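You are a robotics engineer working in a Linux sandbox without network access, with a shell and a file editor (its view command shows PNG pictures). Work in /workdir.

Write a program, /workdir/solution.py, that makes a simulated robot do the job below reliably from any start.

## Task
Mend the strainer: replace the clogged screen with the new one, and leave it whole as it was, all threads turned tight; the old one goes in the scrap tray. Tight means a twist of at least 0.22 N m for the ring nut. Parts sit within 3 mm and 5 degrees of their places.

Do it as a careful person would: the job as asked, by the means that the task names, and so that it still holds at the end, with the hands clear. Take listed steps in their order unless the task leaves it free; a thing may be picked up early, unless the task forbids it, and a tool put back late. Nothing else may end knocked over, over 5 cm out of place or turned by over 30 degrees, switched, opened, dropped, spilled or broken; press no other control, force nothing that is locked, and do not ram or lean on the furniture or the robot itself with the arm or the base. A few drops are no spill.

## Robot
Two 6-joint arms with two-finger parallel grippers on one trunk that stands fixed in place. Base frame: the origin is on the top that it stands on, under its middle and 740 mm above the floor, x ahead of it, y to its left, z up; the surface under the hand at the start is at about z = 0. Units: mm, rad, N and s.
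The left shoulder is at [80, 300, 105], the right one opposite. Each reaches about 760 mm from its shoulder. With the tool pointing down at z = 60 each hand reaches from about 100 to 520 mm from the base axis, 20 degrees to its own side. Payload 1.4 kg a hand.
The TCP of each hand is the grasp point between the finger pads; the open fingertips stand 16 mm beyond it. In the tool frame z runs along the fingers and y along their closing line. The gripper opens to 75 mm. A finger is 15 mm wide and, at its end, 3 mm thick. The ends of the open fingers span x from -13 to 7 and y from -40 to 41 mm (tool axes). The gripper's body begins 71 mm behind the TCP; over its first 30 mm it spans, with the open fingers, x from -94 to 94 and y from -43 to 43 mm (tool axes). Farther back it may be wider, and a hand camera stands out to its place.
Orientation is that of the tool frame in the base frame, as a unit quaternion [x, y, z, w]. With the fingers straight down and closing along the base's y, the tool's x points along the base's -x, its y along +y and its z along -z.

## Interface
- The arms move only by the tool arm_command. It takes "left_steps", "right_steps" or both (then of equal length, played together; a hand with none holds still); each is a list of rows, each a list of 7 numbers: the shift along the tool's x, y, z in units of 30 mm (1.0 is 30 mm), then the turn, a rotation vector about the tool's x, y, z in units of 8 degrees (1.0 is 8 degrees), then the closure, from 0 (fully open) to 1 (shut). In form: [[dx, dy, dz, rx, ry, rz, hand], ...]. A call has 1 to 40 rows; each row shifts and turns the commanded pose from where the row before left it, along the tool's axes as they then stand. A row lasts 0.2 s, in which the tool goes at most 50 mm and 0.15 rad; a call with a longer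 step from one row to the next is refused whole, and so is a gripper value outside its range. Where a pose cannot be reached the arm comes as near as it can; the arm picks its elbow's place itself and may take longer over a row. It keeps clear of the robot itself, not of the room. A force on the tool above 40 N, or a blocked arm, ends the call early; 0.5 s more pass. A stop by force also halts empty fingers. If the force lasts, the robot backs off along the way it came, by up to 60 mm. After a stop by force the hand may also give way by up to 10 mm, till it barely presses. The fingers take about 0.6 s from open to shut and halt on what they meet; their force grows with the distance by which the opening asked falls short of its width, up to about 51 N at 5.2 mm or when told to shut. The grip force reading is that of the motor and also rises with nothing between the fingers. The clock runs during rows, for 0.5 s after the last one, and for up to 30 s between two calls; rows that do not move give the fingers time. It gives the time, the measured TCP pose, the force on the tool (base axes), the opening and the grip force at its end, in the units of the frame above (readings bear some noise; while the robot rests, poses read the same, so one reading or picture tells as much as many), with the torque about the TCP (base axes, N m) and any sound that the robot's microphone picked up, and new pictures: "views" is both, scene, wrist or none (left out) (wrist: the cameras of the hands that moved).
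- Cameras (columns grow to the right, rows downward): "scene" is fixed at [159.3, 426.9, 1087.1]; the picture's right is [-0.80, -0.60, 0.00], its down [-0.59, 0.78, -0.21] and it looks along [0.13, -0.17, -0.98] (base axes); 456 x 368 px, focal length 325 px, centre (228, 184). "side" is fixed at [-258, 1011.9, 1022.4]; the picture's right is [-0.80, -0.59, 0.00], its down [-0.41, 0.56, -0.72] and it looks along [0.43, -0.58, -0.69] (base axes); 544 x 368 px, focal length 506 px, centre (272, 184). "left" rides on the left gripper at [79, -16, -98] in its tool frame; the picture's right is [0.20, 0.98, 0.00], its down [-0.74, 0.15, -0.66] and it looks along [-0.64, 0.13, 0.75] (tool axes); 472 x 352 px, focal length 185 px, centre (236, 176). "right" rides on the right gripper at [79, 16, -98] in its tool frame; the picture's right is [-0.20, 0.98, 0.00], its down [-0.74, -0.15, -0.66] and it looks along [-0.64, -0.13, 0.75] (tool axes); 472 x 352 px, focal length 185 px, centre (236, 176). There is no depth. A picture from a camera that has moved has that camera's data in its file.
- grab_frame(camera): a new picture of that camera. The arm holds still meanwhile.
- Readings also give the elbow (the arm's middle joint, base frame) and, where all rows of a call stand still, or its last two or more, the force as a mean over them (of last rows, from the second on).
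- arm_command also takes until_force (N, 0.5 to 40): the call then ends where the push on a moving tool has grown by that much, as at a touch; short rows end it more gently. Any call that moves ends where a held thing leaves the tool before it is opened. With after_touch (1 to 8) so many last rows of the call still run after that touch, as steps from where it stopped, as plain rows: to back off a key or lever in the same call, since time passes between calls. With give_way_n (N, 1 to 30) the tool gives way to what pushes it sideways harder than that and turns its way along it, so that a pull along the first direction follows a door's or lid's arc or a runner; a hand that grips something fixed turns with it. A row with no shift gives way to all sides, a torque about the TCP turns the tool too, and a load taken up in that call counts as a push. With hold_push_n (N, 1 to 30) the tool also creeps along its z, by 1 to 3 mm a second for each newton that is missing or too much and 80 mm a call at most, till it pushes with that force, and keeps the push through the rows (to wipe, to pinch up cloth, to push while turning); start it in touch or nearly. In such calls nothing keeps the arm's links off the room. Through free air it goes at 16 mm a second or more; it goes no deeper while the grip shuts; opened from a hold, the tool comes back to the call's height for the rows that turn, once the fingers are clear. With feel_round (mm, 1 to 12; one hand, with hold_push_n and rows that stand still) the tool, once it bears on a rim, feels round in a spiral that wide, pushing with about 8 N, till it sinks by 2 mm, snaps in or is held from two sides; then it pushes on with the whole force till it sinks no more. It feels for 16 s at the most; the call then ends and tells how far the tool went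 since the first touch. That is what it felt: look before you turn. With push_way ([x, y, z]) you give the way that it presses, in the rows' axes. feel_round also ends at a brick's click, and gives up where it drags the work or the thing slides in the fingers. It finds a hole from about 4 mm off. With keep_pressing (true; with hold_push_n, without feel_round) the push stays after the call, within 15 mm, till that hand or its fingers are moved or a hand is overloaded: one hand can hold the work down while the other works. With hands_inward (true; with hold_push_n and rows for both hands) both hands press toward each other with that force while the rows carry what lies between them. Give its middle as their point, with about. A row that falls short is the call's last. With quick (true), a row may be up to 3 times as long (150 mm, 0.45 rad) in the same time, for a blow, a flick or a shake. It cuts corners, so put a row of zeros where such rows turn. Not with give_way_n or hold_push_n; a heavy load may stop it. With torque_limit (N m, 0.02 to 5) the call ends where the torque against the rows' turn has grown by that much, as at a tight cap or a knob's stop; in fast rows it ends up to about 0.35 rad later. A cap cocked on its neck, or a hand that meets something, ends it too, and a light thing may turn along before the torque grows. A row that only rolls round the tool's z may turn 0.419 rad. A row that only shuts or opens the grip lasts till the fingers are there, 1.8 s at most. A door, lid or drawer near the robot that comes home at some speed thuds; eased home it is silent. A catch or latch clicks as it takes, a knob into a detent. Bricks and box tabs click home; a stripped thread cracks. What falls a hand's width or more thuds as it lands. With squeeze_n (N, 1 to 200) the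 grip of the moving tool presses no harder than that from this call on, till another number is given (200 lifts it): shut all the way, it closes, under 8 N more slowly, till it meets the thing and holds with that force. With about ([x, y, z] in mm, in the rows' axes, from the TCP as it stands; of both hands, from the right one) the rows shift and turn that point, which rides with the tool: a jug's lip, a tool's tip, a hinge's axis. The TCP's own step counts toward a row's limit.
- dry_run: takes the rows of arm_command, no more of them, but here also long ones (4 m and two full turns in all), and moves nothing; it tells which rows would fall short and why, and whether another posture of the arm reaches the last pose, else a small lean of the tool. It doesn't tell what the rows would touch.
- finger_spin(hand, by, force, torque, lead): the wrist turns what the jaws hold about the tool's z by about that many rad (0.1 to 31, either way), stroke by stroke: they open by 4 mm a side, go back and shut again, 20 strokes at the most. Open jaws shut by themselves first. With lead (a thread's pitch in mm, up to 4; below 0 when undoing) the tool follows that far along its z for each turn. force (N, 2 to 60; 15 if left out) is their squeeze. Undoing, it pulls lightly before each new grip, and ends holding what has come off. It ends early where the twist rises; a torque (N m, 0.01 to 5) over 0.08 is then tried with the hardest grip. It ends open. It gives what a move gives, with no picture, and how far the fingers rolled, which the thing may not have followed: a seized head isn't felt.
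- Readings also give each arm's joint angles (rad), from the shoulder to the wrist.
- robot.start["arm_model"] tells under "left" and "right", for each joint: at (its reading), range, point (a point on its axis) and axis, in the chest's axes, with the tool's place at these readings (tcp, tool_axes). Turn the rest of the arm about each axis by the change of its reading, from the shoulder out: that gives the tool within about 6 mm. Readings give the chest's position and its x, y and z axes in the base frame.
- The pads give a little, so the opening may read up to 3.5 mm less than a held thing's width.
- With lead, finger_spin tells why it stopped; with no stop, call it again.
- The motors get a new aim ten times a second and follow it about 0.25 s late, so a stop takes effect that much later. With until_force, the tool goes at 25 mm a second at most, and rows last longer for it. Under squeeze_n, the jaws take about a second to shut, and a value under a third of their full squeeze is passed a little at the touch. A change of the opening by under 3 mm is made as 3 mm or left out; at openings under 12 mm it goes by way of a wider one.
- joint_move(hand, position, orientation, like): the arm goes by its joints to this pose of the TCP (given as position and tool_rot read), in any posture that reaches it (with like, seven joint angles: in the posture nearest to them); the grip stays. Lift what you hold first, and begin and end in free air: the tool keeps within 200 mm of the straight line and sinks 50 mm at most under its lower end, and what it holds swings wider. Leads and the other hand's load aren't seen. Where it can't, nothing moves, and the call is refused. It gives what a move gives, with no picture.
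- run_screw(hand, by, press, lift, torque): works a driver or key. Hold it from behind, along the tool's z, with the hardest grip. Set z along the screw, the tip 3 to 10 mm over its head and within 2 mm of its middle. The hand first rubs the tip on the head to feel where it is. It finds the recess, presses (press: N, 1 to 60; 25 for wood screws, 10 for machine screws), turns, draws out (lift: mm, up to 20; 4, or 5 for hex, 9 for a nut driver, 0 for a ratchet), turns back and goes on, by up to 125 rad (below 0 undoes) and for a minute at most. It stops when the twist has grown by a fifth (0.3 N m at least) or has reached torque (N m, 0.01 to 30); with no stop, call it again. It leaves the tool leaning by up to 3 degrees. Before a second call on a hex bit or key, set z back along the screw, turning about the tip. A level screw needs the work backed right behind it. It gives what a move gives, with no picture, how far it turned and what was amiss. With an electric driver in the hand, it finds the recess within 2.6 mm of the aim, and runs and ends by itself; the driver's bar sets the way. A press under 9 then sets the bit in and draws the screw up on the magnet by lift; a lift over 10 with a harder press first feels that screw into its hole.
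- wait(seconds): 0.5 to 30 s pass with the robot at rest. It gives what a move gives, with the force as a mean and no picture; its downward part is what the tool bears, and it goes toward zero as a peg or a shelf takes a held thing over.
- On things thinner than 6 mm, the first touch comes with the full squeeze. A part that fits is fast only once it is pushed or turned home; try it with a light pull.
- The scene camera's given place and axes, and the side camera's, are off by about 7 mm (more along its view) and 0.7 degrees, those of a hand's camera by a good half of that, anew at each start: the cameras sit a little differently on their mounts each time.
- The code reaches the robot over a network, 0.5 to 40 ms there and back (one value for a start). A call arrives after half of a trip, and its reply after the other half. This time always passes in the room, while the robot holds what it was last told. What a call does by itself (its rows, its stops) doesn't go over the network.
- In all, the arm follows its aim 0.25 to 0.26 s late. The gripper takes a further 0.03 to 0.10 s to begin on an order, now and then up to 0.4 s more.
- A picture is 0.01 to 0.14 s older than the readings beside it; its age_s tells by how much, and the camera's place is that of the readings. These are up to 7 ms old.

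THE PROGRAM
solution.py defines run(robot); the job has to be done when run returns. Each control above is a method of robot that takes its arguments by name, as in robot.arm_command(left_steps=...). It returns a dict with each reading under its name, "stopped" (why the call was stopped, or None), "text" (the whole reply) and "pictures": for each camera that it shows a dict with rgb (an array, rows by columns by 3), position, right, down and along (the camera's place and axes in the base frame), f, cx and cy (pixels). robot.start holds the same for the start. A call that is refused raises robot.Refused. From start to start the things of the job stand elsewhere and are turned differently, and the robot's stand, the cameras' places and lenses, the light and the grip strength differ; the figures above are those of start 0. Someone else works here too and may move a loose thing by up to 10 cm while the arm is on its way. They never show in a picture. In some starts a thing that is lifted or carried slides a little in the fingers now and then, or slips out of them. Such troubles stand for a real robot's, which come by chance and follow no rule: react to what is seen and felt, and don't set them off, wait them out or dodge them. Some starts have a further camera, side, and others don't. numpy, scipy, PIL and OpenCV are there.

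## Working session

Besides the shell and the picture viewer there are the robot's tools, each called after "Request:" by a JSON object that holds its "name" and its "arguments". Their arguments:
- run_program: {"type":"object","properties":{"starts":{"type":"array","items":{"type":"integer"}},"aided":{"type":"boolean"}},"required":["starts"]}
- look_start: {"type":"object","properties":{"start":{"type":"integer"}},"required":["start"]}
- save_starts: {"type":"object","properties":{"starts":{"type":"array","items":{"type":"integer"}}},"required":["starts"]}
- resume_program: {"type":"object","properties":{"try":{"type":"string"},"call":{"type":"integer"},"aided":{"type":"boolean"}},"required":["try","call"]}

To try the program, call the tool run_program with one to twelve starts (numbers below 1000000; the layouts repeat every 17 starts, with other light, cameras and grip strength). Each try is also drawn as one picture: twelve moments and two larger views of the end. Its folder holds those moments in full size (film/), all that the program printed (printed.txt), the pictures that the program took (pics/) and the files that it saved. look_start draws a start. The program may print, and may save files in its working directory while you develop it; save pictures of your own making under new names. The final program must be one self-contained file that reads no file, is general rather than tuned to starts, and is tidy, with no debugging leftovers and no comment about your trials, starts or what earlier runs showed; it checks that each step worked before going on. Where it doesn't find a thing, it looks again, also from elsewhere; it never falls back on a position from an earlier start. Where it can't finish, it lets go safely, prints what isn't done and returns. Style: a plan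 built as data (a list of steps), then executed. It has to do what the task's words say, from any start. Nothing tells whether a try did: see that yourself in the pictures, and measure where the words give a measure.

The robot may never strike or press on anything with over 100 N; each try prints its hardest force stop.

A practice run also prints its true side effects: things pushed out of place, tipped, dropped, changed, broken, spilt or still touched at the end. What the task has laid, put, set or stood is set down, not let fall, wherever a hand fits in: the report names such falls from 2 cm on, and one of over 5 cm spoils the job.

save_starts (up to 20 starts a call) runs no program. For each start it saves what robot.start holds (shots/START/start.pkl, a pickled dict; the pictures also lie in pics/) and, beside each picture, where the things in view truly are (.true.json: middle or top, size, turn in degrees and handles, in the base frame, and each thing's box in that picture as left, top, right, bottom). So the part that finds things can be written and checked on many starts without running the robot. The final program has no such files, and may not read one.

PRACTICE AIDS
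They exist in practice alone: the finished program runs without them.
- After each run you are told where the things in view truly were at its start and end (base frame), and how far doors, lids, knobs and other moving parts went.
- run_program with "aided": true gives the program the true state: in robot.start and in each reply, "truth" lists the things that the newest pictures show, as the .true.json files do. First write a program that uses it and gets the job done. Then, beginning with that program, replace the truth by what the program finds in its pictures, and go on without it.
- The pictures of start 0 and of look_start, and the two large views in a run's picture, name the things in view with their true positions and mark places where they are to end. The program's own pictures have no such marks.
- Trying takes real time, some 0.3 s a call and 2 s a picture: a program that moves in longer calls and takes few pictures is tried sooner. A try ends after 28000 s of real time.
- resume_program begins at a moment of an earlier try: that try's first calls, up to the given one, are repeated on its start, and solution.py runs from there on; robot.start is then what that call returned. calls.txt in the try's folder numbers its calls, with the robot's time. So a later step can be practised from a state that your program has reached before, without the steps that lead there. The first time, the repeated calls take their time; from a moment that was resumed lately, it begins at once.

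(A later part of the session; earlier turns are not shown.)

```bash
cd /workdir/dev; cat head.py core.py parts.py
```

```text
"""Mend the strainer: undo the nut, swap the screen, refit the bowl and turn the nut tight.

The overhead camera finds the things. The hand's camera then measures the arm against the
strainer's plate, and measures each part before it is gripped and before it is fitted.
Units are mm, rad, N and N m.
"""
from collections import namedtuple

import cv2
import numpy as np
from scipy.spatial.transform import Rotation

UP = np.array([0.0, 0.0, 1.0])
LEVEL = np.array([1.0, 1.0, 0.0])

PLATE = np.array([85.0, 48.0, 10.0])    # half length, half width, height
TRAY = np.array([85.0, 60.0, 40.0])
PIPE_Z, NECK_TOP = 27.0, 64.0
NUT_R, NUT_H, PITCH = 29.0, 20.0, 2.5
NUT_TOP, NUT_LOOSE = 72.0, 80.0         # the nut's top when it is home, and on the start of its thread
TIGHT = 0.4                             # twist to reach, beyond the wrist's friction
SWING = 1.1                             # the wrist's stroke on the nut, to either side

# grip: height above its foot at which a part is held; seat: height of its foot in the strainer;
# lift: room needed above it; profiles: its coloured outline; hang: how far that lies below the foot when lifted.
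Part = namedtuple("Part", "name colour width length grip seat lift profiles hang")
TUBE = ((0, 0), (12.3, 0), (13.8, 1.5), (13.8, 12)), ((13.8, 66), (13.8, 76.5), (12.3, 78), (0, 78))
NUT = ((0, 0), (28.5, 0), (NUT_R, 0.5), (NUT_R, 19), (28, NUT_H), (20.7, NUT_H)),
BOWL = Part("bowl", "red", 40.5, 71.0, 51.0, 58.0, 90.0, NUT, 6.0)
OLD_SCREEN = Part("clogged screen", "olive", 28.0, 78.0, 59.0, 44.0, 62.0, TUBE, 0.0)
NEW_SCREEN = Part("new screen", "blue", 28.0, 78.0, 59.0, 44.0, 62.0, TUBE, 0.0)

# Straight pieces of the open fingers' outline as the left camera sees them (tool frame).
FINGER_EDGES = np.array([
    [[-1.4, -37.5, 13.9], [-25.3, -37.5, -19.7]], [[11.2, -43.0, -13.6], [9.7, -40.5, 6.6]],
    [[3.3, -57.0, -31.9], [12.9, -44.0, -22.2]], [[-31.6, 37.5, -19.3], [-5.7, 37.5, 14.9]],
    [[7.4, 40.5, 10.6], [9.1, 42.5, -10.7]], [[9.9, 43.5, -17.7], [7.6, 54.0, -35.4]]])
FULL_OPENING = 75.0


class Trouble(Exception):
    """A step didn't work; it may be tried again."""


# ---------------------------------------------------------------- geometry

def turn(v):
    """Rotation matrices for rotation vectors."""
    return Rotation.from_rotvec(v).as_matrix()


def turn_between(a, b):
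    """Rotation vector, in outer axes, that takes orientation b to a."""
    return Rotation.from_matrix(a @ np.swapaxes(b, -1, -2)).as_rotvec()


def unit(v):
    return v / (np.linalg.norm(v, axis=-1, keepdims=True) + 1e-12)


def apply(R, v):
    return np.einsum("...ij,...j->...i", R, v)


def tool_axes(heading, lean, roll=0.0):
    """Tool pointing down, leaning outward along the heading, then rolled about the vertical."""
    return turn(UP * (heading + roll)) @ turn([0, -lean, 0]) @ np.diag([-1.0, 1.0, -1.0])


class Chain:
    """The arm's nominal kinematics."""

    def __init__(self, start, side):
        m = start["arm_model"][side]
        self.used = [i for i, a in enumerate(m["axis"]) if np.linalg.norm(a) > 0.5]
        chest, origin = np.array(start["chest axes"], float).T, np.array(start["chest position"], float)
        self.at, self.limits = np.array(m["at"])[self.used], np.array(m["range"])[self.used]
        self.points = np.array(m["point"])[self.used] @ chest.T + origin
        self.axes = unit(np.array(m["axis"])[self.used] @ chest.T)
        self.tcp = chest @ m["tcp"] + origin
        self.tool = Rotation.from_matrix(chest @ np.array(m["tool_axes"]).T).as_matrix()
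        self.base = self.points[0] * [1, 1, 0]

    def forward(self, q):
        """TCP, tool axes, joint points and joint axes for one posture or a stack of them."""
        steps = turn(((q - self.at)[..., None] * self.axes).reshape(-1, 3)).reshape(q.shape + (3, 3))
        R, t, points, axes = np.eye(3), np.zeros(q.shape[:-1] + (3,)), [], []
        for i, (point, axis) in enumerate(zip(self.points, self.axes)):
            points.append(R @ point + t)
            R = R @ steps[..., i, :, :]
            t = points[-1] - R @ point
            axes.append(R @ axis)
        return R @ self.tcp + t, R @ self.tool, np.stack(points, -2), np.stack(axes, -2)

    def inverse(self, p, R, q=None):
        """Joint angles for a pose, and their least distance from the limits (below 0: out of reach)."""
        if q is None:
            d = p - self.base
            q = self.at.copy()
            q[0] += np.arctan2(d[1], d[0]) * self.axes[0, 2]
        for _ in range(40):
            tcp, tool, points, axes = self.forward(q)
            miss = np.r_[p - tcp, 200 * turn_between(R, tool)]
            if np.linalg.norm(miss) < 0.05:
                return q, np.minimum(q - self.limits[:, 0], self.limits[:, 1] - q).min()
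            J = np.vstack([np.cross(axes, tcp - points).T, 200 * axes.T])
            step = np.linalg.solve(J.T @ J + 4 * np.eye(6), J.T @ miss)
            q = q + step * min(1, 0.4 / np.abs(step).max())
        return q, -1.0


# ---------------------------------------------------------------- pictures

class View:
    """A picture with the pose of its camera."""

    def __init__(self, picture, R=None, t=None):
        self.picture = picture
        self.rgb = picture["rgb"].astype(np.float32)
        self.f, self.centre = picture["f"], np.array([picture["cx"], picture["cy"]])
        given = np.c_[picture["right"], picture["down"], picture["along"]]
        self.R = Rotation.from_matrix(given).as_matrix() if R is None else R
        self.t = np.array(picture["position"], float) if t is None else t

    def project(self, X, nudge=None):
        """Pixels of points; nudge turns (per 200 mm) and shifts the camera first."""
        R, t = self.nudged(nudge) if nudge is not None else (self.R, self.t)
        Y = (X - t) @ R
        return self.centre + self.f * Y[..., :2] / np.maximum(Y[..., 2:], 1.0)

    def nudged(self, nudge):
        return turn(nudge[:3] / 200) @ self.R, self.t + nudge[3:]

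    def rays(self, uv):
        xy = (np.asarray(uv, float) - self.centre) / self.f
        return np.concatenate([xy, np.ones_like(xy[..., :1])], -1) @ self.R.T

    def at_height(self, uv, z):
        d = self.rays(uv)
        return self.t + d * (z - self.t[2]) / np.minimum(d[..., 2:], -1e-3)

    def normals(self, X, tangent):
        """Pixels of outline points and their outward normals; tangents run anticlockwise as seen."""
        uv = self.project(X)
        d = unit(self.project(X + tangent) - uv)
        return uv, np.c_[-d[:, 1], d[:, 0]]


def sample(image, uv):
    """Bilinear samples at an (n, m, 2) array of pixel places; NaN outside the picture."""
    uv = (uv - 0.5).astype(np.float32)
    return cv2.remap(image, uv[..., 0], uv[..., 1], cv2.INTER_LINEAR,
                     borderMode=cv2.BORDER_CONSTANT, borderValue=[np.nan] * 4)


def warmth(c):
    return (c[..., 0] - c[..., 2]) / (c.sum(-1) + 20)


def redness(c):
    return (c[..., 0] - c[..., 1]) / (c.sum(-1) + 20)


# Each kind of outline: a mix of colours that falls across it, and a test of the colours inside and outside.
OUTLINES = {
    "plate": ((0.3, 0.3, 0.4), lambda a, b: (warmth(b) - warmth(a) > 0.025) & (a[..., 2] > 1.08 * b[..., 2]) & (a.sum(-1) > 170) & (b.sum(-1) > 110)),
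    "red": ((1.0, -1.0, 0), lambda a, b: (redness(a) > 0.15) & (redness(a) - redness(b) > 0.08)),
    "blue": ((-1.0, 0, 1.0), lambda a, b: (warmth(a) < -0.04) & (warmth(b) - warmth(a) > 0.08)),
    "dark": ((-1.0, 0, 0), lambda a, b: b[..., 0] > 1.4 * a[..., 0] + 5),
    "olive": ((-1.0, 0, 0), lambda a, b: (b[..., 0] > 1.15 * a[..., 0] + 3) & (warmth(a) > 0.05) & (redness(a) < 0.12)),
}


def find_edges(view, kind, uv, normal, reach, gap=3.0):
    """Search along the normals for the outline; gives its places and which of them were found."""
    mix, test = OUTLINES[kind]
    pad = int(gap * 4)
    s = np.arange(-reach * 4 - pad, reach * 4 + pad + 1) / 4
    along = np.c_[-normal[:, 1], normal[:, 0]]
    colours = sum(sample(view.rgb, (uv + k * along)[:, None] + s[:, None] * normal[:, None]) for k in (-1, 0, 1)) / 3
    level = colours @ np.array(mix, np.float32)
    fall = np.nan_to_num(level[:, pad - 4:-pad - 4] - level[:, pad + 4:4 - pad])
    s = s[pad:-pad]
    score = fall * test(colours[:, :-2 * pad], colours[:, 2 * pad:]) * (1 - 0.3 * (s / reach) ** 2)
    best = score.argmax(1)
    rows = np.arange(len(uv))
    peak = fall[rows, best]
    weight = np.maximum(0, fall - 0.6 * peak[:, None]) * (np.abs(s - s[best, None]) < 1.7)
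    found = (score[rows, best] > 4) & (best > 1) & (best < len(s) - 2) & (peak > 0.9 * (fall * (weight > 0)).max(1))
    offset = (weight * s).sum(1) / (weight.sum(1) + 1e-9)
    return uv + offset[:, None] * normal, found


def fit_outline(view, outline, pixels, x, prior, reaches):
    """Fit parameters x so that an outline meets the edges in the picture.

    outline(x) gives (kind, key, pixels, normals, weight) groups, pixels(x, key) a group's pixels for
    other parameters, prior(x) further residuals. Gives x, its information matrix, and the count
    and share of the points that agree, by kind.
    """
    for reach in reaches:
        groups = []
        for kind, key, uv, normal, weight in outline(x):
            if len(uv):
                seen = np.isfinite(sample(view.rgb, uv[:, None] + np.array([-4, 4])[:, None] * normal[:, None])).all((1, 2))
                edge, found = find_edges(view, kind, uv, normal, reach)
                groups.append((kind, key, edge, normal, weight * found, seen))

        def misses(y):
            return [((pixels(y, key) - edge) * normal).sum(1) for _, key, edge, normal, _, _ in groups]

        weights = np.concatenate([g[4] for g in groups] + [[]])
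        for _ in range(4):
            miss = np.concatenate(misses(x) + [[]])
            w = weights / np.sqrt(1 + (miss / (0.25 * reach)) ** 2) / max(1.0, reach / 3)
            total = lambda y: np.r_[w * np.concatenate(misses(y) + [[]]), prior(y)]
            r = total(x)
            J = np.array([(total(x + 0.01 * e) - r) / 0.01 for e in np.eye(len(x))]).T
            x = x - np.linalg.solve(J.T @ J, J.T @ r)
    agree = {}
    for (kind, _, _, _, weight, seen), miss in zip(groups, misses(x)):
        agree[kind] = agree.get(kind, 0) + np.array([((weight > 0) & (np.abs(miss) < 1.0)).sum(), seen.sum()])
    return x, J[:len(w)].T @ J[:len(w)], {k: (n, n / max(m, 1)) for k, (n, m) in agree.items()}


def hidden(X, eye, centre, axis, radius, low, high):
    """Which points lie behind a cylinder."""
    d = unit(eye - X)
    P = X + np.arange(3, 200, 3.0)[:, None, None] * d - centre
    h = P @ axis
    return ((h > low) & (h < high) & ((P ** 2).sum(-1) - h ** 2 < radius ** 2)).any(0)


def frame_of(axis):
    """Axes whose z is the given one."""
    x = unit(np.cross(np.eye(3)[np.abs(axis).argmin()], axis))
    return np.c_[x, np.cross(axis, x), axis]


def rim_points(eye, profiles, count=48):
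    """Visible outline of a round part in its own axes: points and tangents.

    A profile is a coloured band, listed as (radius, height) from its lower end up. Where
    it doesn't end on the axis, it borders on another colour; a hole at the top holds the bowl.
    """
    a = (np.arange(count) + 0.5) * 2 * np.pi / count
    out = np.c_[np.cos(a), np.sin(a), 0 * a]
    points, tangents, outward = [], [], []
    for profile in profiles:
        corners = np.array(profile, float)
        faces = unit(np.diff(corners, axis=0))
        lit = [(out @ eye - r) * dz - (eye[2] - z) * dr > 0 for (r, z), (dr, dz) in zip(corners, faces)]
        for k, (r, z) in enumerate(corners):
            if k == 0 or k == len(faces):
                seen, (dr, dz) = lit[k and -1] & (r > 0), faces[-1] if k else -faces[0]
            else:
                seen, (dr, dz) = lit[k - 1] != lit[k], faces[k - 1] - faces[k]
            points.append(out[seen] * r + UP * z)
            tangents.append(np.cross(UP, out[seen]))
            outward.append(out[seen] * dr + UP * dz)
            if k and r == corners[k - 1, 0] and np.hypot(*eye[:2]) > r:
                for way in (-1, 1):
                    side = turn(UP * way * np.arccos(r / np.hypot(*eye[:2]))) @ unit(eye * [1, 1, 0])
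                    points.append(side * r + np.outer(np.linspace(corners[k - 1, 1], z, 5)[1:-1], UP))
                    tangents.append(np.tile(UP, (3, 1)))
                    outward.append(np.tile(side, (3, 1)))
    X, T, out = np.vstack(points), np.vstack(tangents), np.vstack(outward)
    T = T * np.sign((np.cross(out, T) * (eye - X)).sum(1, keepdims=True))
    radius, top = profiles[-1][-1]
    free = ~hidden(X, eye, np.zeros(3), UP, radius, top, top + 57)
    return X[free], T[free]


def fit_part(view, kind, profiles, foot, axis, prior, reaches=(8, 4, 2)):
    """Fit a round part's foot and axis to its outline; prior(foot, axis) gives further residuals."""
    frame = frame_of(axis)
    pose = lambda x: (foot + x[:3], frame @ turn([x[3] / 50, x[4] / 50, 0]))

    def outline(x):
        p, R = pose(x)
        X, T = rim_points((view.t - p) @ R, profiles)
        return [(kind, X, *view.normals(p + X @ R.T, T @ R.T), 1.0)]

    def pixels(x, X):
        p, R = pose(x)
        return view.project(p + X @ R.T)

    x, info, agree = fit_outline(view, outline, pixels, np.zeros(5), lambda x: prior(pose(x)[0], pose(x)[1][:, 2]), reaches)
    return pose(x)[0], pose(x)[1][:, 2], agree.get(kind, (0, 0.0))


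def plate_outline(centre, yaw):
    along, across = turn(UP * yaw)[:, :2].T
    points, tangents = [], []
    for out, a, b in [(along, *PLATE[:2]), (-along, *PLATE[:2]), (across, *PLATE[1::-1]), (-across, *PLATE[1::-1])]:
        s = np.linspace(4 - b, b - 4, int(b / 2.2))
        points.append(centre + out * a + np.outer(s, np.cross(UP, out)) + UP * PLATE[2])
        tangents.append(np.tile(np.cross(UP, out), (len(s), 1)))
    return np.vstack(points), np.vstack(tangents)


def fit_camera(view, centre, yaw, height, nut_top, covariance, reaches, start=None):
    """How the camera must be nudged to see the strainer where the picture has it."""
    whiten = np.linalg.inv(np.linalg.cholesky(covariance))
    X, T = plate_outline(centre, yaw)
    pipe = turn(UP * yaw)[:, 0]

    def outline(x):
        seen = View(view.picture, *view.nudged(x))
        free = ~(hidden(X, seen.t, centre, UP, 31, 0, min(height, 80)) | hidden(X, seen.t, centre, UP, 23, 0, height)
                 | hidden(X, seen.t, centre + UP * PIPE_Z, pipe, 12, -84, 84) | hidden(X, seen.t, centre + UP * PIPE_Z, pipe, 19, -52, 52))
        groups = [("plate", X[free], *seen.normals(X[free], T[free]), 1.0)]
        if nut_top:
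            foot = centre + UP * (nut_top - NUT_H)
            P, tangent = rim_points(seen.t - foot, BOWL.profiles)
            groups.append(("red", P + foot, *seen.normals(P + foot, tangent), 0.7))
        return groups

    x = np.zeros(6) if start is None else start
    return fit_outline(view, outline, lambda y, P: view.project(P, y), x, lambda y: whiten @ y, reaches)


def fit_mount(view, side, gap):
    """The camera's place in the tool frame, from the outline of the open fingers."""
    edges = FINGER_EDGES if side == "left" else FINGER_EDGES[:, ::-1] * [1, -1, 1]
    edges = edges + np.sign(edges) * [0, (gap - 75) / 2, 0]
    share = np.linspace(0, 1, 8)[:, None]
    X = (edges[:, :1] * (1 - share) + edges[:, 1:] * share).reshape(-1, 3)
    T = np.repeat(unit(edges[:, 0] - edges[:, 1]), 8, 0)
    pixels = lambda y, _: view.project(X - y)
    outline = lambda y: [("dark", None, *view.normals(X - y, T), 1.0)]
    x, _, agree = fit_outline(view, outline, pixels, np.zeros(3), lambda y: y / 8, (13, 7, 3, 2))
    return view.t + x, agree["dark"][1]
```

```bash
cd /workdir/dev; cat calib.py find.py arm.py
```

```text
# ---------------------------------------------------------------- calibration

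class Calibration:
    """Where the tool truly is for given readings, learnt from views of the strainer."""

    # joint zeros, joint gains, sag under gravity (degrees); base turn and shift; camera turn and shift
    SPREAD = np.r_[[3.0] * 6, 1.5, 0.5, 0.5, 1.0, 0.5, 0.3, 0.5, 0.5, 0.5, 0.8, 0.8, 1.5, 15, 15, 6, [0.5] * 3, [0.5] * 3]
    SCATTER = np.diag(np.r_[[0.6] * 3, [0.4] * 3] ** 2)

    def __init__(self, chain, mount_R, mount_t):
        self.chain, self.mount_R, self.mount_t = chain, mount_R, mount_t
        self.x = np.zeros(len(self.SPREAD))
        self.covariance = np.eye(len(self.x))
        self.views = []
        self.local = None

    def modelled(self, x, q, p, R):
        x = x * self.SPREAD
        tcp, tool, points, _ = self.chain.forward(q)
        reach = np.linalg.norm((points - self.chain.base)[..., :2], axis=-1)
        sag = (np.linalg.norm((tcp - self.chain.base)[..., :2], axis=-1)[..., None] - reach) / 100
        slip = x[:6] + x[6:12] * (q - self.chain.at) + sag * np.r_[0, x[12:15], 0, 0]
        true_tcp, true_tool, _, _ = self.chain.forward(q + np.radians(slip))
        base = turn(np.radians(x[15:18]))
        p = (p + true_tcp - tcp - self.chain.base) @ base.T + self.chain.base + x[18:21]
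        return p, base @ true_tool @ np.swapaxes(tool, -1, -2) @ R

    def mount(self, x=None):
        x = (self.x if x is None else x) * self.SPREAD
        return turn(np.radians(x[21:24])) @ self.mount_R, self.mount_t + x[24:27]

    def camera(self, x, q, p, R):
        p, R = self.modelled(x, q, p, R)
        mount_R, mount_t = self.mount(x)
        return R @ mount_R, p + R @ mount_t

    def true_pose(self, q, p, R):
        p, R = self.modelled(self.x, q, p, R)
        if self.local is not None:
            near, shift, twist = self.local
            share = np.exp(-np.sum((q - near) ** 2) / 0.6 ** 2)
            p, R = p + share * shift, turn(share * twist) @ R
        return p, R

    def doubt(self, q, p, R):
        """Covariance of the nudge that the camera may need in this posture."""
        R0, t0 = self.camera(self.x, q, p, R)
        moved = [self.camera(self.x + 0.01 * e, q, p, R) for e in np.eye(len(self.x))]
        J = np.array([np.r_[200 * turn_between(Ri, R0), ti - t0] / 0.01 for Ri, ti in moved]).T
        return J @ self.covariance @ J.T + 4 * self.SCATTER

    def learn(self, q, p, R, camera_R, camera_t, information):
        # the tool's own scatter is about its TCP, not about the camera
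        lever = np.eye(6)
        lever[3:, :3] = np.cross(R @ self.mount_t, np.eye(3)) / 200
        scatter = lever @ self.SCATTER @ lever.T
        noise = np.linalg.inv(information + 1e-4 * np.eye(6)) + scatter
        self.views.append((q, p, R, camera_R, camera_t, np.linalg.inv(np.linalg.cholesky(noise))))
        qs, ps, Rs, seen_R, seen_t, whiten = (np.array(v) for v in zip(*self.views))

        def misses(x):
            Rc, tc = self.camera(x, qs, ps, Rs)
            return np.c_[200 * turn_between(seen_R, Rc), seen_t - tc]

        for _ in range(3):
            w = 1 / np.sqrt(1 + (apply(whiten, misses(self.x)) ** 2).sum(1) / 25)
            w = np.maximum(w, 0.5) if len(self.views) < 4 else w
            total = lambda x: np.r_[(w[:, None] * apply(whiten, misses(x))).ravel(), x]
            r = total(self.x)
            J = np.array([(total(self.x + 0.001 * e) - r) / 0.001 for e in np.eye(len(self.x))]).T
            self.covariance = np.linalg.inv(J.T @ J)
            self.x = self.x - self.covariance @ J.T @ r
        left = np.linalg.solve(lever, scatter @ np.linalg.solve(noise, misses(self.x)[-1]))
        self.local = q, left[3:], left[:3] / 200


# ---------------------------------------------------------------- finding things by their colours

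def blobs(mask, least, most=1e9):
    """Centres of the connected patches within these sizes, largest first."""
    _, _, stats, centres = cv2.connectedComponentsWithStats(mask.astype(np.uint8))
    sizes = stats[:, cv2.CC_STAT_AREA]
    return [centres[k] + 0.5 for k in np.argsort(-sizes) if k and least <= sizes[k] <= most]


def opened(mask, size):
    return cv2.morphologyEx(mask.astype(np.uint8), cv2.MORPH_OPEN, np.ones((size, size), np.uint8)) > 0


class Colours:
    """What each pixel of a view shows, judged against the wood of the table top."""

    def __init__(self, view):
        c = cv2.GaussianBlur(view.rgb, (0, 0), 0.8)
        warm, red, bright = warmth(c), redness(c), c.sum(-1)
        sallow = c[..., 1] - c[..., 2] > 0.17 * bright
        wood = (warm > 0.1) & (red < 0.17) & (bright > 100) & ~sallow
        wood = wood if wood.any() else ~wood
        wood &= warm > 0.75 * np.percentile(warm[wood], 70)
        warm0, red0, bright0 = (np.median(v[wood]) for v in (warm, red, bright))
        self.red = (red > red0 + 0.1) & (c[..., 1] - c[..., 2] < 0.12 * bright)
        self.blue = (warm < warm0 - 0.3) & (bright > 0.15 * bright0)
        self.yellow = (warm > warm0 + 0.075) & sallow & (bright > 0.45 * bright0)
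        self.table = (np.abs(warm - warm0) < 0.07) & (np.abs(red - red0) < 0.04) & (bright > 0.4 * bright0)
        self.pale = (warm < warm0 - 0.08) & (bright > 0.65 * bright0) & ~self.blue & ~self.red
        self.dark = (bright < 0.55 * bright0) & ~self.table & ~self.red & ~self.blue & ~self.yellow
        self.olive = (bright < 0.75 * bright0) & (warm > warm0 - 0.08) & (red < red0 - 0.012)


def flatten(view, mask, centre, yaw, half, step):
    """A mask as it falls on the level plane through centre: the grid's points and their values."""
    s = np.arange(-(half // step), half // step + 1) * step
    X = centre + np.stack([*np.meshgrid(s, s, indexing="ij"), np.zeros((len(s), len(s)))], -1) @ turn(UP * yaw).T
    return X, np.nan_to_num(sample(mask.astype(np.float32), view.project(X)))


def box_mean(values, half, step):
    size = 2 * np.round(np.array(half) / step).astype(int) + 1
    return cv2.blur(values, (int(size[1]), int(size[0])), borderType=cv2.BORDER_CONSTANT)


def find_strainer(view):
    """A red nut between two dark pipes, on a pale plate on the bare top: (score, centre, yaw)."""
    colours, best = Colours(view), (0.0, None, None)
    area = (view.f / view.t[2]) ** 2
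    inner, outer = PLATE[:2], PLATE[:2] + 15
    share = inner.prod() / outer.prod()
    for uv in blobs(colours.red, 250 * area, 6000 * area):
        guess = view.at_height(uv, NUT_TOP - 6) * [1, 1, 0] + UP * PLATE[2]
        for yaw in np.radians(np.arange(-180, 0, 2)):
            X, plate = flatten(view, colours.pale - 2.0 * colours.table, guess, yaw, 126, 3)
            _, table = flatten(view, colours.table, guess, yaw, 126, 3)
            _, dark = flatten(view, colours.dark, guess + UP * (PIPE_Z - PLATE[2]), yaw, 126, 3)
            around = (box_mean(table, outer, 3) - share * box_mean(table, inner, 3)) / (1 - share)
            pipes = (81 * box_mean(dark, (81, 9), 3) - 36 * box_mean(dark, (36, 9), 3)) / 45
            score = (box_mean(plate, inner, 3) + around + pipes) * (np.linalg.norm(X - guess, axis=-1) < 24)
            k = np.unravel_index(score.argmax(), score.shape)
            if score[k] > best[0]:
                best = (float(score[k]), X[k] * [1, 1, 0], yaw)
    return best


def find_tray(view, near=None):
    """The yellow tray, which may be partly hidden: (score, centre, yaw)."""
    colours, best = Colours(view), (0.0, None, None)
    yellow = opened(colours.yellow, 3)
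    patches = blobs(yellow, 60)
    if not patches:
        return best
    guess = view.at_height(patches[0], TRAY[2] / 2) if near is None else near
    rows, columns = np.nonzero(yellow)
    close = np.linalg.norm((view.at_height(np.c_[columns, rows], TRAY[2] / 2) - guess)[:, :2], axis=1) < 220
    if not close.any():
        return best
    hull = cv2.fillConvexPoly(np.zeros(yellow.shape, np.uint8), cv2.convexHull(np.c_[columns, rows][close].astype(np.int32)), 1) > 0
    evidence = np.where(hull, 1.0, -1.0 * colours.table)
    for yaw in np.radians(np.arange(-180, 0, 5)):
        levels = [flatten(view, evidence, guess * [1, 1, 0] + UP * z, yaw, 220, 4) for z in (4, TRAY[2])]
        score = box_mean((levels[0][1] + levels[1][1]) / 2, TRAY[:2], 4)
        k = np.unravel_index(score.argmax(), score.shape)
        if score[k] > best[0]:
            best = (float(score[k]), levels[0][0][k] * [1, 1, 0], yaw)
    return best


def tray_floor(view, centre, yaw):
    """Brightness over the tray's floor, as a share of its middle value."""
    _, values = flatten(view, view.rgb[..., 0], centre + UP * TRAY[2] / 2, yaw, 84, 2)
    values = box_mean(values, (8, 8), 2)[6:-6, 18:-18]
    return values / (np.median(values) + 1)


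def find_standing(view, part, near):
    """An upright part on the top near a point: (share of its outline that agrees, foot, axis)."""
    best, length = (0.0, None, None), part.profiles[-1][-1][1]
    patches = blobs(opened(getattr(Colours(view), part.colour), 3), 60)
    for guess in [near] + [view.at_height(uv, length - 6) * LEVEL for uv in patches]:
        if np.linalg.norm(guess - near) < 130:
            prior = lambda foot, axis: np.r_[(foot - guess * LEVEL) / [30, 30, 1.5], (axis - UP) / 0.01]
            foot, axis, (count, share) = fit_part(view, part.colour, part.profiles, guess, UP, prior, (12, 7, 4, 2))
            if share > best[0] and count > 30 and abs(foot[2]) < 12 and axis[2] > 0.98:
                best = (share, foot, UP)
    return best


def find_lying(view, part, near):
    """The same for a part on its side, starting from the shape of its colour's patch."""
    best, length = (0.0, None, None), part.profiles[-1][-1][1]
    radius = max(r for r, _ in part.profiles[0])
    mask = opened(getattr(Colours(view), part.colour), 3)
    X = view.at_height(np.argwhere(mask)[:, ::-1] + 0.5, radius)
    for seed in (view.at_height(uv, radius) for uv in blobs(mask, 60)):
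        patch = X[np.linalg.norm(X - seed, axis=1) < length + 5, :2]
        if np.linalg.norm(seed - near) < 130 and len(patch):
            middle, sides, angle = cv2.minAreaRect(patch.astype(np.float32))
            middle = np.array([*middle, radius])
            along = turn(UP * np.radians(angle))[:, int((sides[1] > sides[0]) == (length > 2 * radius))]
            for guess in (along, -along):
                prior = lambda foot, axis: np.r_[(foot + axis * length / 2 - middle) / [20, 20, 3], (axis - guess) / 0.1]
                foot, axis, (count, share) = fit_part(view, part.colour, part.profiles, middle - guess * length / 2, guess, prior)
                if share > best[0] and count > 25:
                    best = (share, foot + axis * part.hang, axis)
    return best


# ---------------------------------------------------------------- the arm

def hand_points(opening):
    """Points on the outside of the fingers and of the gripper's body (tool frame)."""
    g = opening / 2
    lines = [[(-8, g + 3, 16), (-32, g + 3, -20), (-40, g + 3, -60)], [(4, g + 3, 16), (12, g + 8, -20), (10, g + 30, -45)],
             [(-4, g, 16), (-4, g, -20), (-4, g + 30, -60)], [(-94, 0, -71), (-94, 43, -71), (0, 43, -71), (94, 30, -71), (94, 0, -71)]]
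    X = np.vstack([np.linspace(a, b, 6) for line in lines for a, b in zip(line, line[1:])])
    return np.vstack([X, X * [1, -1, 1]])


class Hand:
    """One arm, moved in true coordinates."""

    def __init__(self, robot, side):
        self.robot, self.side = robot, side
        self.chain = Chain(robot.start, side)
        self.reply = robot.start
        _, self.aim_p, self.aim_R = self.reading()
        self.closure = 0.0
        self.trim = np.zeros((2, 3))    # shift and turn by which the command has to lead the soft joints
        view = View(robot.start["pictures"][side])
        self.calibration = Calibration(self.chain, self.aim_R.T @ view.R, self.aim_R.T @ (view.t - self.aim_p))

    def read(self, name):
        return self.reply[f"{self.side}_{name}"]

    def reading(self):
        return (np.array(self.read("joint angles"))[self.chain.used], np.array(self.read("position"), float),
                Rotation.from_quat(self.read("tool_rot")).as_matrix())

    def pose(self):
        return self.calibration.true_pose(*self.reading())

    def heading(self, P):
        return np.arctan2(*(P - self.chain.base)[1::-1])

    def radius(self, P):
        return np.linalg.norm((P - self.chain.base)[..., :2], axis=-1)

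    def axes_at(self, P, lean, roll=0.0):
        return tool_axes(self.heading(P), lean, roll)

    def aim_for(self, P, R):
        """The reading at which the tool truly has this pose, its joint angles and their distance from the limits."""
        p, r, q = P, R, None
        for _ in range(3):
            q, margin = self.chain.inverse(p, r, q)
            true_p, true_R = self.calibration.true_pose(q, p, r)
            p, r = p + P - true_p, R @ true_R.T @ r
        return p, r, q, margin

    def camera_from_shoulder(self, p, R):
        shoulder = self.chain.base + turn(UP * self.heading(p)) @ [20, 0, 105]
        return p + R @ self.calibration.mount_t - shoulder

    def reaches(self, P, R):
        """Whether the joints allow a pose, with the hand clear of the arm's own base and of the trunk."""
        p, r, q, margin = self.aim_for(P, R)
        sliders = p + np.array([[0, 67, -50], [0, -67, -50]]) @ r.T
        wrist = self.chain.forward(q)[2][3:, :2]
        return (margin > 0.06 and np.linalg.norm(self.camera_from_shoulder(p, r)) > 80
                and self.radius(sliders).min() > 72 and np.linalg.norm(wrist, axis=1).min() > 95)

    def eased(self, P, R):
        """A pose, leaning outward as much farther as it takes to reach it."""
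        across = np.cross(unit((P - self.chain.base) * LEVEL), UP)
        leaning = (turn(across * extra) @ R for extra in np.arange(0, 0.6, 0.04))
        return P, next((r for r in leaning if self.aim_for(P, r)[3] > 0.03), R)

    def play(self, aims, rest=0, **options):
        """Command these poses, a row for each; gives why the arm was stopped, or None."""
        rows = []
        for p, R in aims:
            twist = Rotation.from_matrix(self.aim_R.T @ R).as_rotvec()
            count = int(np.ceil(max(np.linalg.norm(p - self.aim_p) / 48, np.linalg.norm(twist) / 0.145, 1)))
            for k in range(count):
                shift = (self.aim_R @ turn(twist * k / count)).T @ (p - self.aim_p) / count
                rows.append([*(shift / 30).tolist(), *(twist / count / np.radians(8)).tolist(), self.closure])
            self.aim_p, self.aim_R = p, R
        rows += [[0.0] * 6 + [self.closure]] * rest
        for first in range(0, len(rows), 40):
            try:
                self.reply = self.robot.arm_command(**{self.side + "_steps": rows[first:first + 40]}, **options)
            except self.robot.Refused as refusal:
                _, self.aim_p, self.aim_R = self.reading()
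                raise Trouble(f"a move was refused: {refusal}") from refusal
            stopped = self.reply["stopped"] or ("fell short" if "out of reach" in self.reply["text"] else None)
            if stopped:
                _, self.aim_p, self.aim_R = self.reading()
                return stopped
        return None

    def follow(self, poses, rest=1, **options):
        aims = [self.aim_for(*self.eased(P, R))[:2] for P, R in poses]
        return self.play([(p + self.trim[0], turn(self.trim[1]) @ r) for p, r in aims], rest, **options)

    def line(self, P, R, step=25.0):
        """Poses along the straight way to a pose."""
        P0, R0 = self.pose()
        twist = turn_between(R, R0)
        count = int(np.ceil(max(np.linalg.norm(P - P0) / step, np.linalg.norm(twist) / 0.12, 1)))
        return [(P0 + (P - P0) * k, turn(twist * k) @ R0) for k in np.arange(1, count + 1) / count]

    def way(self, P, R):
        """Poses from here to a pose far off: as straight as keeps them off the arm's base, turning with the arm."""
        P0, R0 = self.pose()
        start, end = self.heading(P0), self.heading(P)
        least, middle = min(self.radius(P0), self.radius(P)), (P0 + P) / 2
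        if abs(end - start) > 1.5:
            middle = self.chain.base + turn(UP * (start + end) / 2) @ [least, 0, middle[2]]
        first = turn(UP * -start) @ R0
        twist = turn_between(turn(UP * -end) @ R, first)
        counts = [int(max(np.linalg.norm(p - middle) / 25, np.linalg.norm(twist) / 0.24)) + 1 for p in (P0, P)]
        points = np.vstack([np.linspace(P0, middle, counts[0], endpoint=False), np.linspace(middle, P, counts[1] + 1)])
        points += (points - self.chain.base) * LEVEL * np.maximum(0, least / self.radius(points) - 1)[:, None]
        return [(p, turn(UP * self.heading(p)) @ turn(twist * k) @ first) for p, k in zip(points, np.linspace(0, 1, len(points)))]

    def nudge(self, shift, twist=(0, 0, 0), rest=1, **options):
        """Move the command by a step, whatever the tool's place."""
        count = int(np.linalg.norm(shift) // 8) + 1
        return self.play([(self.aim_p + k * shift, turn(k * np.array(twist)) @ self.aim_R)
                          for k in np.arange(1, count + 1) / count], rest, **options)

    def settle(self, P, R, within=1.0):
        """Take up the lag of the soft joints."""
        for _ in range(5):
            p, r = self.pose()
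            miss, twist = P - p, turn_between(R, r)
            if np.linalg.norm(miss * [1, 1, 0.5]) < within and np.linalg.norm(twist) < 0.015:
                break
            self.nudge(0.8 * miss * min(1, 8 / np.linalg.norm(miss)), 0.7 * twist, rest=0)
        p, r, _, _ = self.aim_for(P, R)
        self.trim = np.array([np.clip((self.aim_p - p) * LEVEL, -9, 9), np.clip(turn_between(self.aim_R, r) * LEVEL, -0.04, 0.04)])

    def open(self, opening=FULL_OPENING):
        self.closure = float(1 - opening / FULL_OPENING)
        self.play([], rest=1)

    def shut(self, squeeze):
        self.closure = 1.0
        self.play([], rest=1, squeeze_n=squeeze)
        return self.read("finger_gap")

    def placed(self, picture):
        P, R = self.pose()
        mount_R, mount_t = self.calibration.mount()
        return View(picture, R @ mount_R, P + R @ mount_t)

    def look(self):
        return self.placed(self.robot.grab_frame(camera=self.side)["pictures"][self.side])
```

```bash
cd /workdir/dev; sed -n 1,370p job.py
```

```text
# ---------------------------------------------------------------- the job

Place = namedtuple("Place", "kind foot axis")    # kind: strainer, table, tray, hand (then in the tool frame) or lost


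def lean_of(axis):
    """The lean at which a direction in the tool frame stands upright."""
    return np.arctan2(-axis[0], -axis[2])


class Job:
    LEANS = (0.35, 0.45, 0.25, 0.55, 0.15, 0.65, 0.75, 0.05)
    ROLLS = (0, 0.4, -0.4, 0.8, -0.8, 1.2, -1.2)
    RAISING_LEAN = 0.97     # the tool's lean once it has turned a fallen part upright

    def __init__(self, robot):
        self.robot = robot
        self.hands = [Hand(robot, side) for side in ("left", "right")]
        self.hand = self.hands[0]
        self.centre = self.yaw = self.tray = self.tray_yaw = self.empty_tray = self.scene = self.bare = None
        self.places = {}

    # ------------------------------------------------------------ getting about

    def held(self):
        return next((part for part, place in self.places.items() if place.kind == "hand"), None)

    def obstacles(self, without=None):
        """What stands on the top, as upright cylinders: rows of x, y, radius and height."""
        if self.centre is None:
            return np.array([[0, 0, 0, 0.0]])
        pipe, along = turn(UP * self.yaw)[:, 0], turn(UP * self.tray_yaw)
        rows = [(self.centre, NUT_R, NECK_TOP)] + [(self.centre + s * pipe, 19, 46) for s in (-70, -45, 45, 70)]
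        rows += [(self.tray + along @ [s, t, 0], 42, TRAY[2]) for s in (-55, 0, 55) for t in (-30, 30)]
        for part, (kind, foot, axis) in self.places.items():
            if part is not without and kind != "hand":
                rows += [(foot + axis * s, part.width / 2, foot[2] + axis[2] * s + (1 - axis[2]) * part.width / 2)
                         for s in np.linspace(0, part.length, 4)]
                if part is BOWL:
                    rows.append((foot, NUT_R, foot[2] + 22 + 7 * (1 - axis[2])))
        return np.array([[*c[:2], r, top] for c, r, top in rows])

    def body(self):
        """Points on the hand and on what it holds (tool frame)."""
        X, part = hand_points(self.hand.read("finger_gap")), self.held()
        if part is None:
            return X
        _, foot, axis = self.places[part]
        a = np.arange(8) * np.pi / 4
        ring = np.c_[np.cos(a), np.sin(a), 0 * a] @ frame_of(axis).T
        return np.vstack([X, foot - axis * part.hang + ring * (NUT_R if part is BOWL else part.width / 2),
                          foot + axis * part.length + ring * part.width / 2])

    @staticmethod
    def gaps(X, obstacles):
        """How far points lie beside the obstacles, and how far above them."""
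        return np.linalg.norm(X[:, None, :2] - obstacles[:, :2], axis=-1) - obstacles[:, 2], X[:, 2:] - obstacles[:, 3]

    def clearance(self, P, R, opening, without):
        X = P + hand_points(opening) @ R.T
        return np.maximum(*self.gaps(X, self.obstacles(without))).min()

    def lost(self, part, how):
        """Note that a part has to be looked for, and keep clear of where it may still be."""
        kind, foot, _ = self.places[part]
        self.places[part] = Place("lost", self.hand.pose()[0] * LEVEL + UP * part.seat if kind == "hand" else foot, UP)
        return Trouble(f"the {part.name} {how}")

    def check_hold(self):
        part = self.held()
        if part is None:
            return
        if self.hand.reply["stopped"]:
            self.hand.play([], rest=3)
        if self.hand.read("finger_gap") < part.width - 8:
            raise self.lost(part, "slipped out of the fingers")

    def go(self, poses):
        stopped = self.hand.follow(poses)
        self.check_hold()
        if stopped:
            raise Trouble(f"the arm {stopped}")

    def move(self, P, R, step=25.0):
        self.go(self.hand.line(P, R, step))

    def travel(self, P, R):
        """Go to a pose, rising over whatever is in the way."""
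        hand, body, obstacles = self.hand, self.body(), self.obstacles()
        way = hand.way(P, R)
        if np.linalg.norm((P - way[0][0]) * LEVEL) > 40:
            hand.trim = np.zeros((2, 3))
        heights = []
        for p, r in way:
            X = p + body @ r.T
            beside, above = self.gaps(X, obstacles)
            camera = hand.camera_from_shoulder(p, r)
            over_shoulder = np.sqrt(100 ** 2 - camera[:2] @ camera[:2]) - camera[2] if np.hypot(*camera[:2]) < 100 else 0
            heights.append(p[2] + np.max(20 - above[beside < 25], initial=max(over_shoulder, 12 - X[:, 2].min(), 0)))
        heights = [max(heights[max(0, k - 1):k + 2]) for k in range(len(way))]
        upright = lambda p, r, low, high: [(p * LEVEL + UP * z, r) for z in np.linspace(low, high, int(abs(high - low) // 20) + 2)[1:]]
        across = [(p * LEVEL + UP * z, r) for (p, r), z in zip(way[1:], heights[1:])]
        self.go(upright(*way[0], way[0][0][2], heights[0]) + across + upright(P, R, heights[-1], P[2]))

    def over_strainer(self, height, lean, roll=0.0):
        return self.hand.eased(self.centre + UP * height, self.hand.axes_at(self.centre, lean, roll))

    def step_aside(self, hand, heading=1.75):
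        """Draw a hand up and back, and swing it to its own side."""
        way = 1 if hand.side == "left" else -1
        P = hand.chain.base + turn(UP * way * heading) @ [200, 0, 200]
        working, self.hand = self.hand, hand
        try:
            here = hand.pose()[0]
            if self.centre is None and here[2] < 170:
                self.move(here * LEVEL + UP * 200 - 15 * unit((here - hand.chain.base) * LEVEL), hand.axes_at(here, 0.35))
            self.travel(P, hand.axes_at(P, 0.35))
        finally:
            self.hand = working

    # ------------------------------------------------------------ looking from above

    def overhead(self):
        view = View(self.robot.grab_frame(camera="scene")["pictures"]["scene"])
        table = opened(Colours(view).table, 3)
        self.scene, self.bare = view, table if self.bare is None else self.bare | table
        return view

    def overheads(self):
        """Overhead views, with the arm out of the way in one place after another."""
        for heading in (1.75, -1.0, 0.5):
            self.step_aside(self.hand, heading)
            yield self.overhead()

    def patches(self, view, part):
        """Where the overhead view has the part's colour on the table top, largest patch first."""
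        scale = view.f / view.t[2]
        size = int(60 * scale) | 1
        top = cv2.morphologyEx(self.bare.astype(np.uint8), cv2.MORPH_CLOSE, cv2.getStructuringElement(cv2.MORPH_ELLIPSE, (size, size)))
        mask = getattr(Colours(view), part.colour) & (top > 0)
        return [view.at_height(uv, 10 if part is BOWL else 60) * LEVEL for uv in blobs(mask, 40 * scale ** 2, 4000 * scale ** 2)]

    def survey(self):
        self.overhead()
        for hand in self.hands:
            self.step_aside(hand)
        strainer, tray, screen = (0,), (0,), None
        for view in self.overheads():
            strainer = max(strainer, find_strainer(view), key=lambda found: found[0])
            tray = max(tray, (*find_tray(view), view), key=lambda found: found[0])
            screen = next(iter(self.patches(view, NEW_SCREEN)), screen)
            if strainer[0] > 1.6 and tray[0] > 0.8 and screen is not None:
                break
        if strainer[0] < 1.35 or tray[0] < 0.5 or screen is None:
            raise Trouble("the overhead camera doesn't show the strainer, the tray and the new screen")
        (_, self.centre, self.yaw), (_, self.tray, self.tray_yaw, view) = strainer, tray
        self.empty_tray = tray_floor(view, self.tray, self.tray_yaw)
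        self.hand = min(self.hands, key=lambda hand: max(1.5 * hand.radius(self.centre), hand.radius(self.tray), hand.radius(screen)))
        self.places = {part: Place("strainer", self.centre + UP * part.seat, UP) for part in (BOWL, OLD_SCREEN)}
        self.places[NEW_SCREEN] = Place("table", screen, UP)

    def keep_track(self):
        """Note loose things that have been moved, as far as the arm lets them be seen."""
        view = self.overhead()
        score, tray, yaw = find_tray(view, self.tray)
        if score > 0.8:
            self.tray, self.tray_yaw = tray, yaw
        for part in (NEW_SCREEN, BOWL):
            kind, foot, axis = self.places[part]
            seen = sorted(self.patches(view, part), key=lambda p: np.linalg.norm(p - foot))
            if kind == "table" and seen and 30 < np.linalg.norm(seen[0] - foot) < 140:
                self.places[part] = Place(kind, seen[0], axis)

    def tray_filled(self):
        """Whether something dark has come to be in the tray."""
        for view in self.overheads():
            score, tray, yaw = find_tray(view, self.tray)
            if score > 0.5 and 0 < (tray_floor(view, tray, yaw) < 0.75 * self.empty_tray).mean() < 0.35:
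                return True
        return False

    # ------------------------------------------------------------ looking from the hand

    def sight(self, nut_top=None, view=None, start=None):
        """Look at the strainer and learn from it where the hand truly is; gives the view, or None."""
        hand, calibration = self.hand, self.hand.calibration
        view = view or hand.look()
        height = 131 if any(place.kind == "strainer" for place in self.places.values()) else NECK_TOP
        doubt = 4 * calibration.doubt(*hand.reading())
        for reaches in ((8, 4, 2), (14, 9, 5, 3, 2))[start is not None:]:
            nudge, information, agree = fit_camera(view, self.centre, self.yaw, height, nut_top, doubt, reaches, start)
            count, share = agree.get("plate", (0, 0))
            if count >= 25 and share > 0.7:
                calibration.learn(*hand.reading(), *view.nudged(nudge), information)
                return hand.placed(view.picture)
        return None

    def first_sight(self):
        """Find the camera's place from the fingers, then the strainer from its red nut."""
        hand, calibration = self.hand, self.hand.calibration
        picture = hand.look().picture
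        mount, share = fit_mount(View(picture, calibration.mount_R, calibration.mount_t), hand.side, hand.read("finger_gap"))
        if share > 0.5:
            calibration.mount_t = mount
        view = hand.placed(picture)
        nut = self.centre + UP * (NUT_TOP - 10)
        for uv in sorted(blobs(Colours(view).red, 150), key=lambda uv: np.linalg.norm(uv - view.project(nut)))[:2]:
            start = np.r_[200 * np.cross(unit(view.rays(uv)), unit(nut - view.t)), 0, 0, 0]
            if self.sight(NUT_TOP, view, start):
                return True
        return False

    def calibrate(self):
        hand = self.hand
        outward = unit((self.centre - hand.chain.base) * LEVEL)
        for back, roll in ((45, 0), (25, 0.5), (25, -0.5)):
            if not hand.calibration.views:
                self.travel(self.centre - min(back, hand.radius(self.centre) - 160) * outward + UP * 205, hand.axes_at(self.centre, 0.35, roll))
                self.first_sight()
        if not hand.calibration.views:
            raise Trouble("the hand's camera doesn't find the strainer")
        for roll in (0.7, -0.7, 0):
            R = hand.axes_at(self.centre, 0.2, roll)
            self.move(self.centre + 15 * R[:, 0] * LEVEL + UP * 172, R)
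            self.sight(NUT_TOP)
        if len(hand.calibration.views) < 3:
            raise Trouble("too few views of the strainer's plate")

    def seated_height(self, part):
        """Height of the foot of a part's outline in the strainer, or None if it isn't seen there."""
        view = self.sight() or self.hand.look()
        prior = lambda foot, axis: np.r_[(foot - self.centre - UP * part.seat) / [0.3, 0.3, 30], (axis - UP) / 0.005]
        fits = [fit_part(view, part.colour, part.profiles[-1:], self.centre + UP * (part.seat + rise), UP, prior, (5, 3, 2))
                for rise in (-6, 0, 6, 12, 20)]
        foot, _, (_, share) = max(fits, key=lambda fit: fit[2][0])
        return foot[2] if share > 0.5 and np.linalg.norm((foot - self.centre)[:2]) < 3.5 else None

    def spot(self, part):
        """Measure a part that stands or lies on the top near its known place; gives whether it was seen."""
        view, known = self.hand.look(), self.places[part].foot
        share, foot, axis = find_standing(view, part, known)
        if share < 0.6:
            lying = find_lying(view, part, known)
            if lying[0] > (0.85 if part is BOWL else max(0.5, share + 0.1)):
                share, foot, axis = lying
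        if share > 0.4:
            self.places[part] = Place("table", foot, axis)
        return share > 0.4

    def measure_hold(self, view):
        """Measure how the held part sits in the fingers now; gives whether it was seen."""
        part = self.held()
        _, foot, axis = self.places[part]
        P, R = self.hand.pose()
        view = View(view.picture, R.T @ view.R, R.T @ (view.t - P))
        foot = foot - axis * part.hang
        reach, offset = -foot @ axis, np.cross(foot, axis)[1]

        def prior(f, a):
            return np.array([f[1] / 0.7, a[1] / 0.01, (np.cross(f, a)[1] - offset) / 1.0,
                             (-f @ a - reach) / 3, np.cross(a, axis)[1] / 0.05])

        fits = []
        for tilt, slide in ((0, 0), (0, 8), (0.15, 0), (-0.15, 0), (0.15, 10), (-0.15, 10), (0, 16), (0.3, 5), (-0.3, 5)):
            swing = turn([0, tilt, 0])
            fits.append(fit_part(view, part.colour, part.profiles, swing @ (foot - slide * axis), swing @ axis, prior))
            if fits[-1][2][1] > 0.7:
                break
        foot, axis, (_, share) = max(fits, key=lambda fit: fit[2][1])
        if share > 0.4:
            self.places[part] = Place("hand", foot + axis * part.hang, axis)
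        return share > 0.4

    # ------------------------------------------------------------ the nut

    def nut_pose(self, top, roll):
        return self.over_strainer(top - 3, 0, roll)

    def stroke(self, top, rise, start, end, **options):
        count = int(np.ceil(abs(end - start) / 0.125))
        return self.hand.follow([self.nut_pose(top + rise * k, start + (end - start) * k)
                                 for k in np.arange(1, count + 1) / count], **options)

    def come_over_strainer(self):
        self.travel(*self.over_strainer(165, 0.25))

    def reach_nut(self, top, roll):
        self.move(*self.over_strainer(112, 0.1))
        self.sight()
        self.hand.settle(*self.over_strainer(112, 0.1), within=2)
        self.move(*self.nut_pose(top, roll))
        self.hand.settle(*self.nut_pose(top, roll), within=1.5)

    def grip_nut(self, squeeze):
        if abs(self.hand.shut(squeeze) - 2 * NUT_R) > 4.5:
            raise Trouble("the fingers didn't close on the nut")

    def leave_nut(self):
        self.hand.open()
        self.move(*self.over_strainer(112, 0.1))
        self.move(*self.over_strainer(160, 0.25))

    def nut_top(self):
        foot = self.seated_height(BOWL)
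        if foot is None:
            raise Trouble("the nut isn't seen on the strainer")
        return foot + NUT_H

    def twist(self):
        """The torque that resists tightening."""
        return self.hand.read("ft_torque")[2]

    def nut_lifts(self):
        low = self.hand.pose()[0][2]
        self.hand.nudge(UP * 13)
        risen = self.hand.pose()[0][2] - low
        self.hand.nudge(UP * -13)
        return risen > 3.5

    def undo_nut(self):
        self.keep_track()
        self.come_over_strainer()
        top, rise, squeeze = self.nut_top(), PITCH * SWING / np.pi, 50
        self.reach_nut(top, -SWING)
        for _ in range(16):
            self.grip_nut(squeeze)
            self.stroke(top, rise, -SWING, SWING)
            top, squeeze = min(top + rise, NUT_LOOSE), 50 if self.twist() < -0.3 else 25
            if top > NUT_LOOSE - 1.2 and self.nut_lifts():
                return self.leave_nut()
            self.hand.open()
            self.stroke(top, 0, SWING, -SWING, rest=0)
        raise Trouble("the nut doesn't come off its thread")

    def snug(self, friction):
        """Turn on in small steps; gives whether the nut holds against the full twist."""
        for _ in range(12):
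            P, R = self.hand.pose()
            roll = turn_between(R, self.hand.axes_at(self.centre, 0))[2]
            if roll < -SWING - 0.45:
                break
            self.hand.nudge(np.zeros(3), UP * -0.035, rest=2, squeeze_n=40)
            if self.twist() - friction > TIGHT:
                self.hand.play([], rest=2)
                if self.twist() - friction > TIGHT:
                    return True
        return False

    def tighten_nut(self):
        self.come_over_strainer()
        top, rise, free = self.nut_top(), PITCH * SWING / np.pi, []
        self.reach_nut(top, SWING)
        for _ in range(16):
            self.grip_nut(22)
            stopped = self.stroke(top - 2, -rise, SWING, -SWING, torque_limit=0.25)
            friction = float(np.median(free)) if free else 0.1
            if stopped or self.twist() > friction + 0.15:
                if self.snug(max(friction, 0)):
                    break
            else:
                free.append(self.twist())
            top = max(top - rise, NUT_TOP)
            self.hand.open()
            self.move(*self.nut_pose(top, SWING))
        else:
            raise Trouble("the nut doesn't get tight")
        self.leave_nut()
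        if self.nut_top() > NUT_TOP + 2.5:
```

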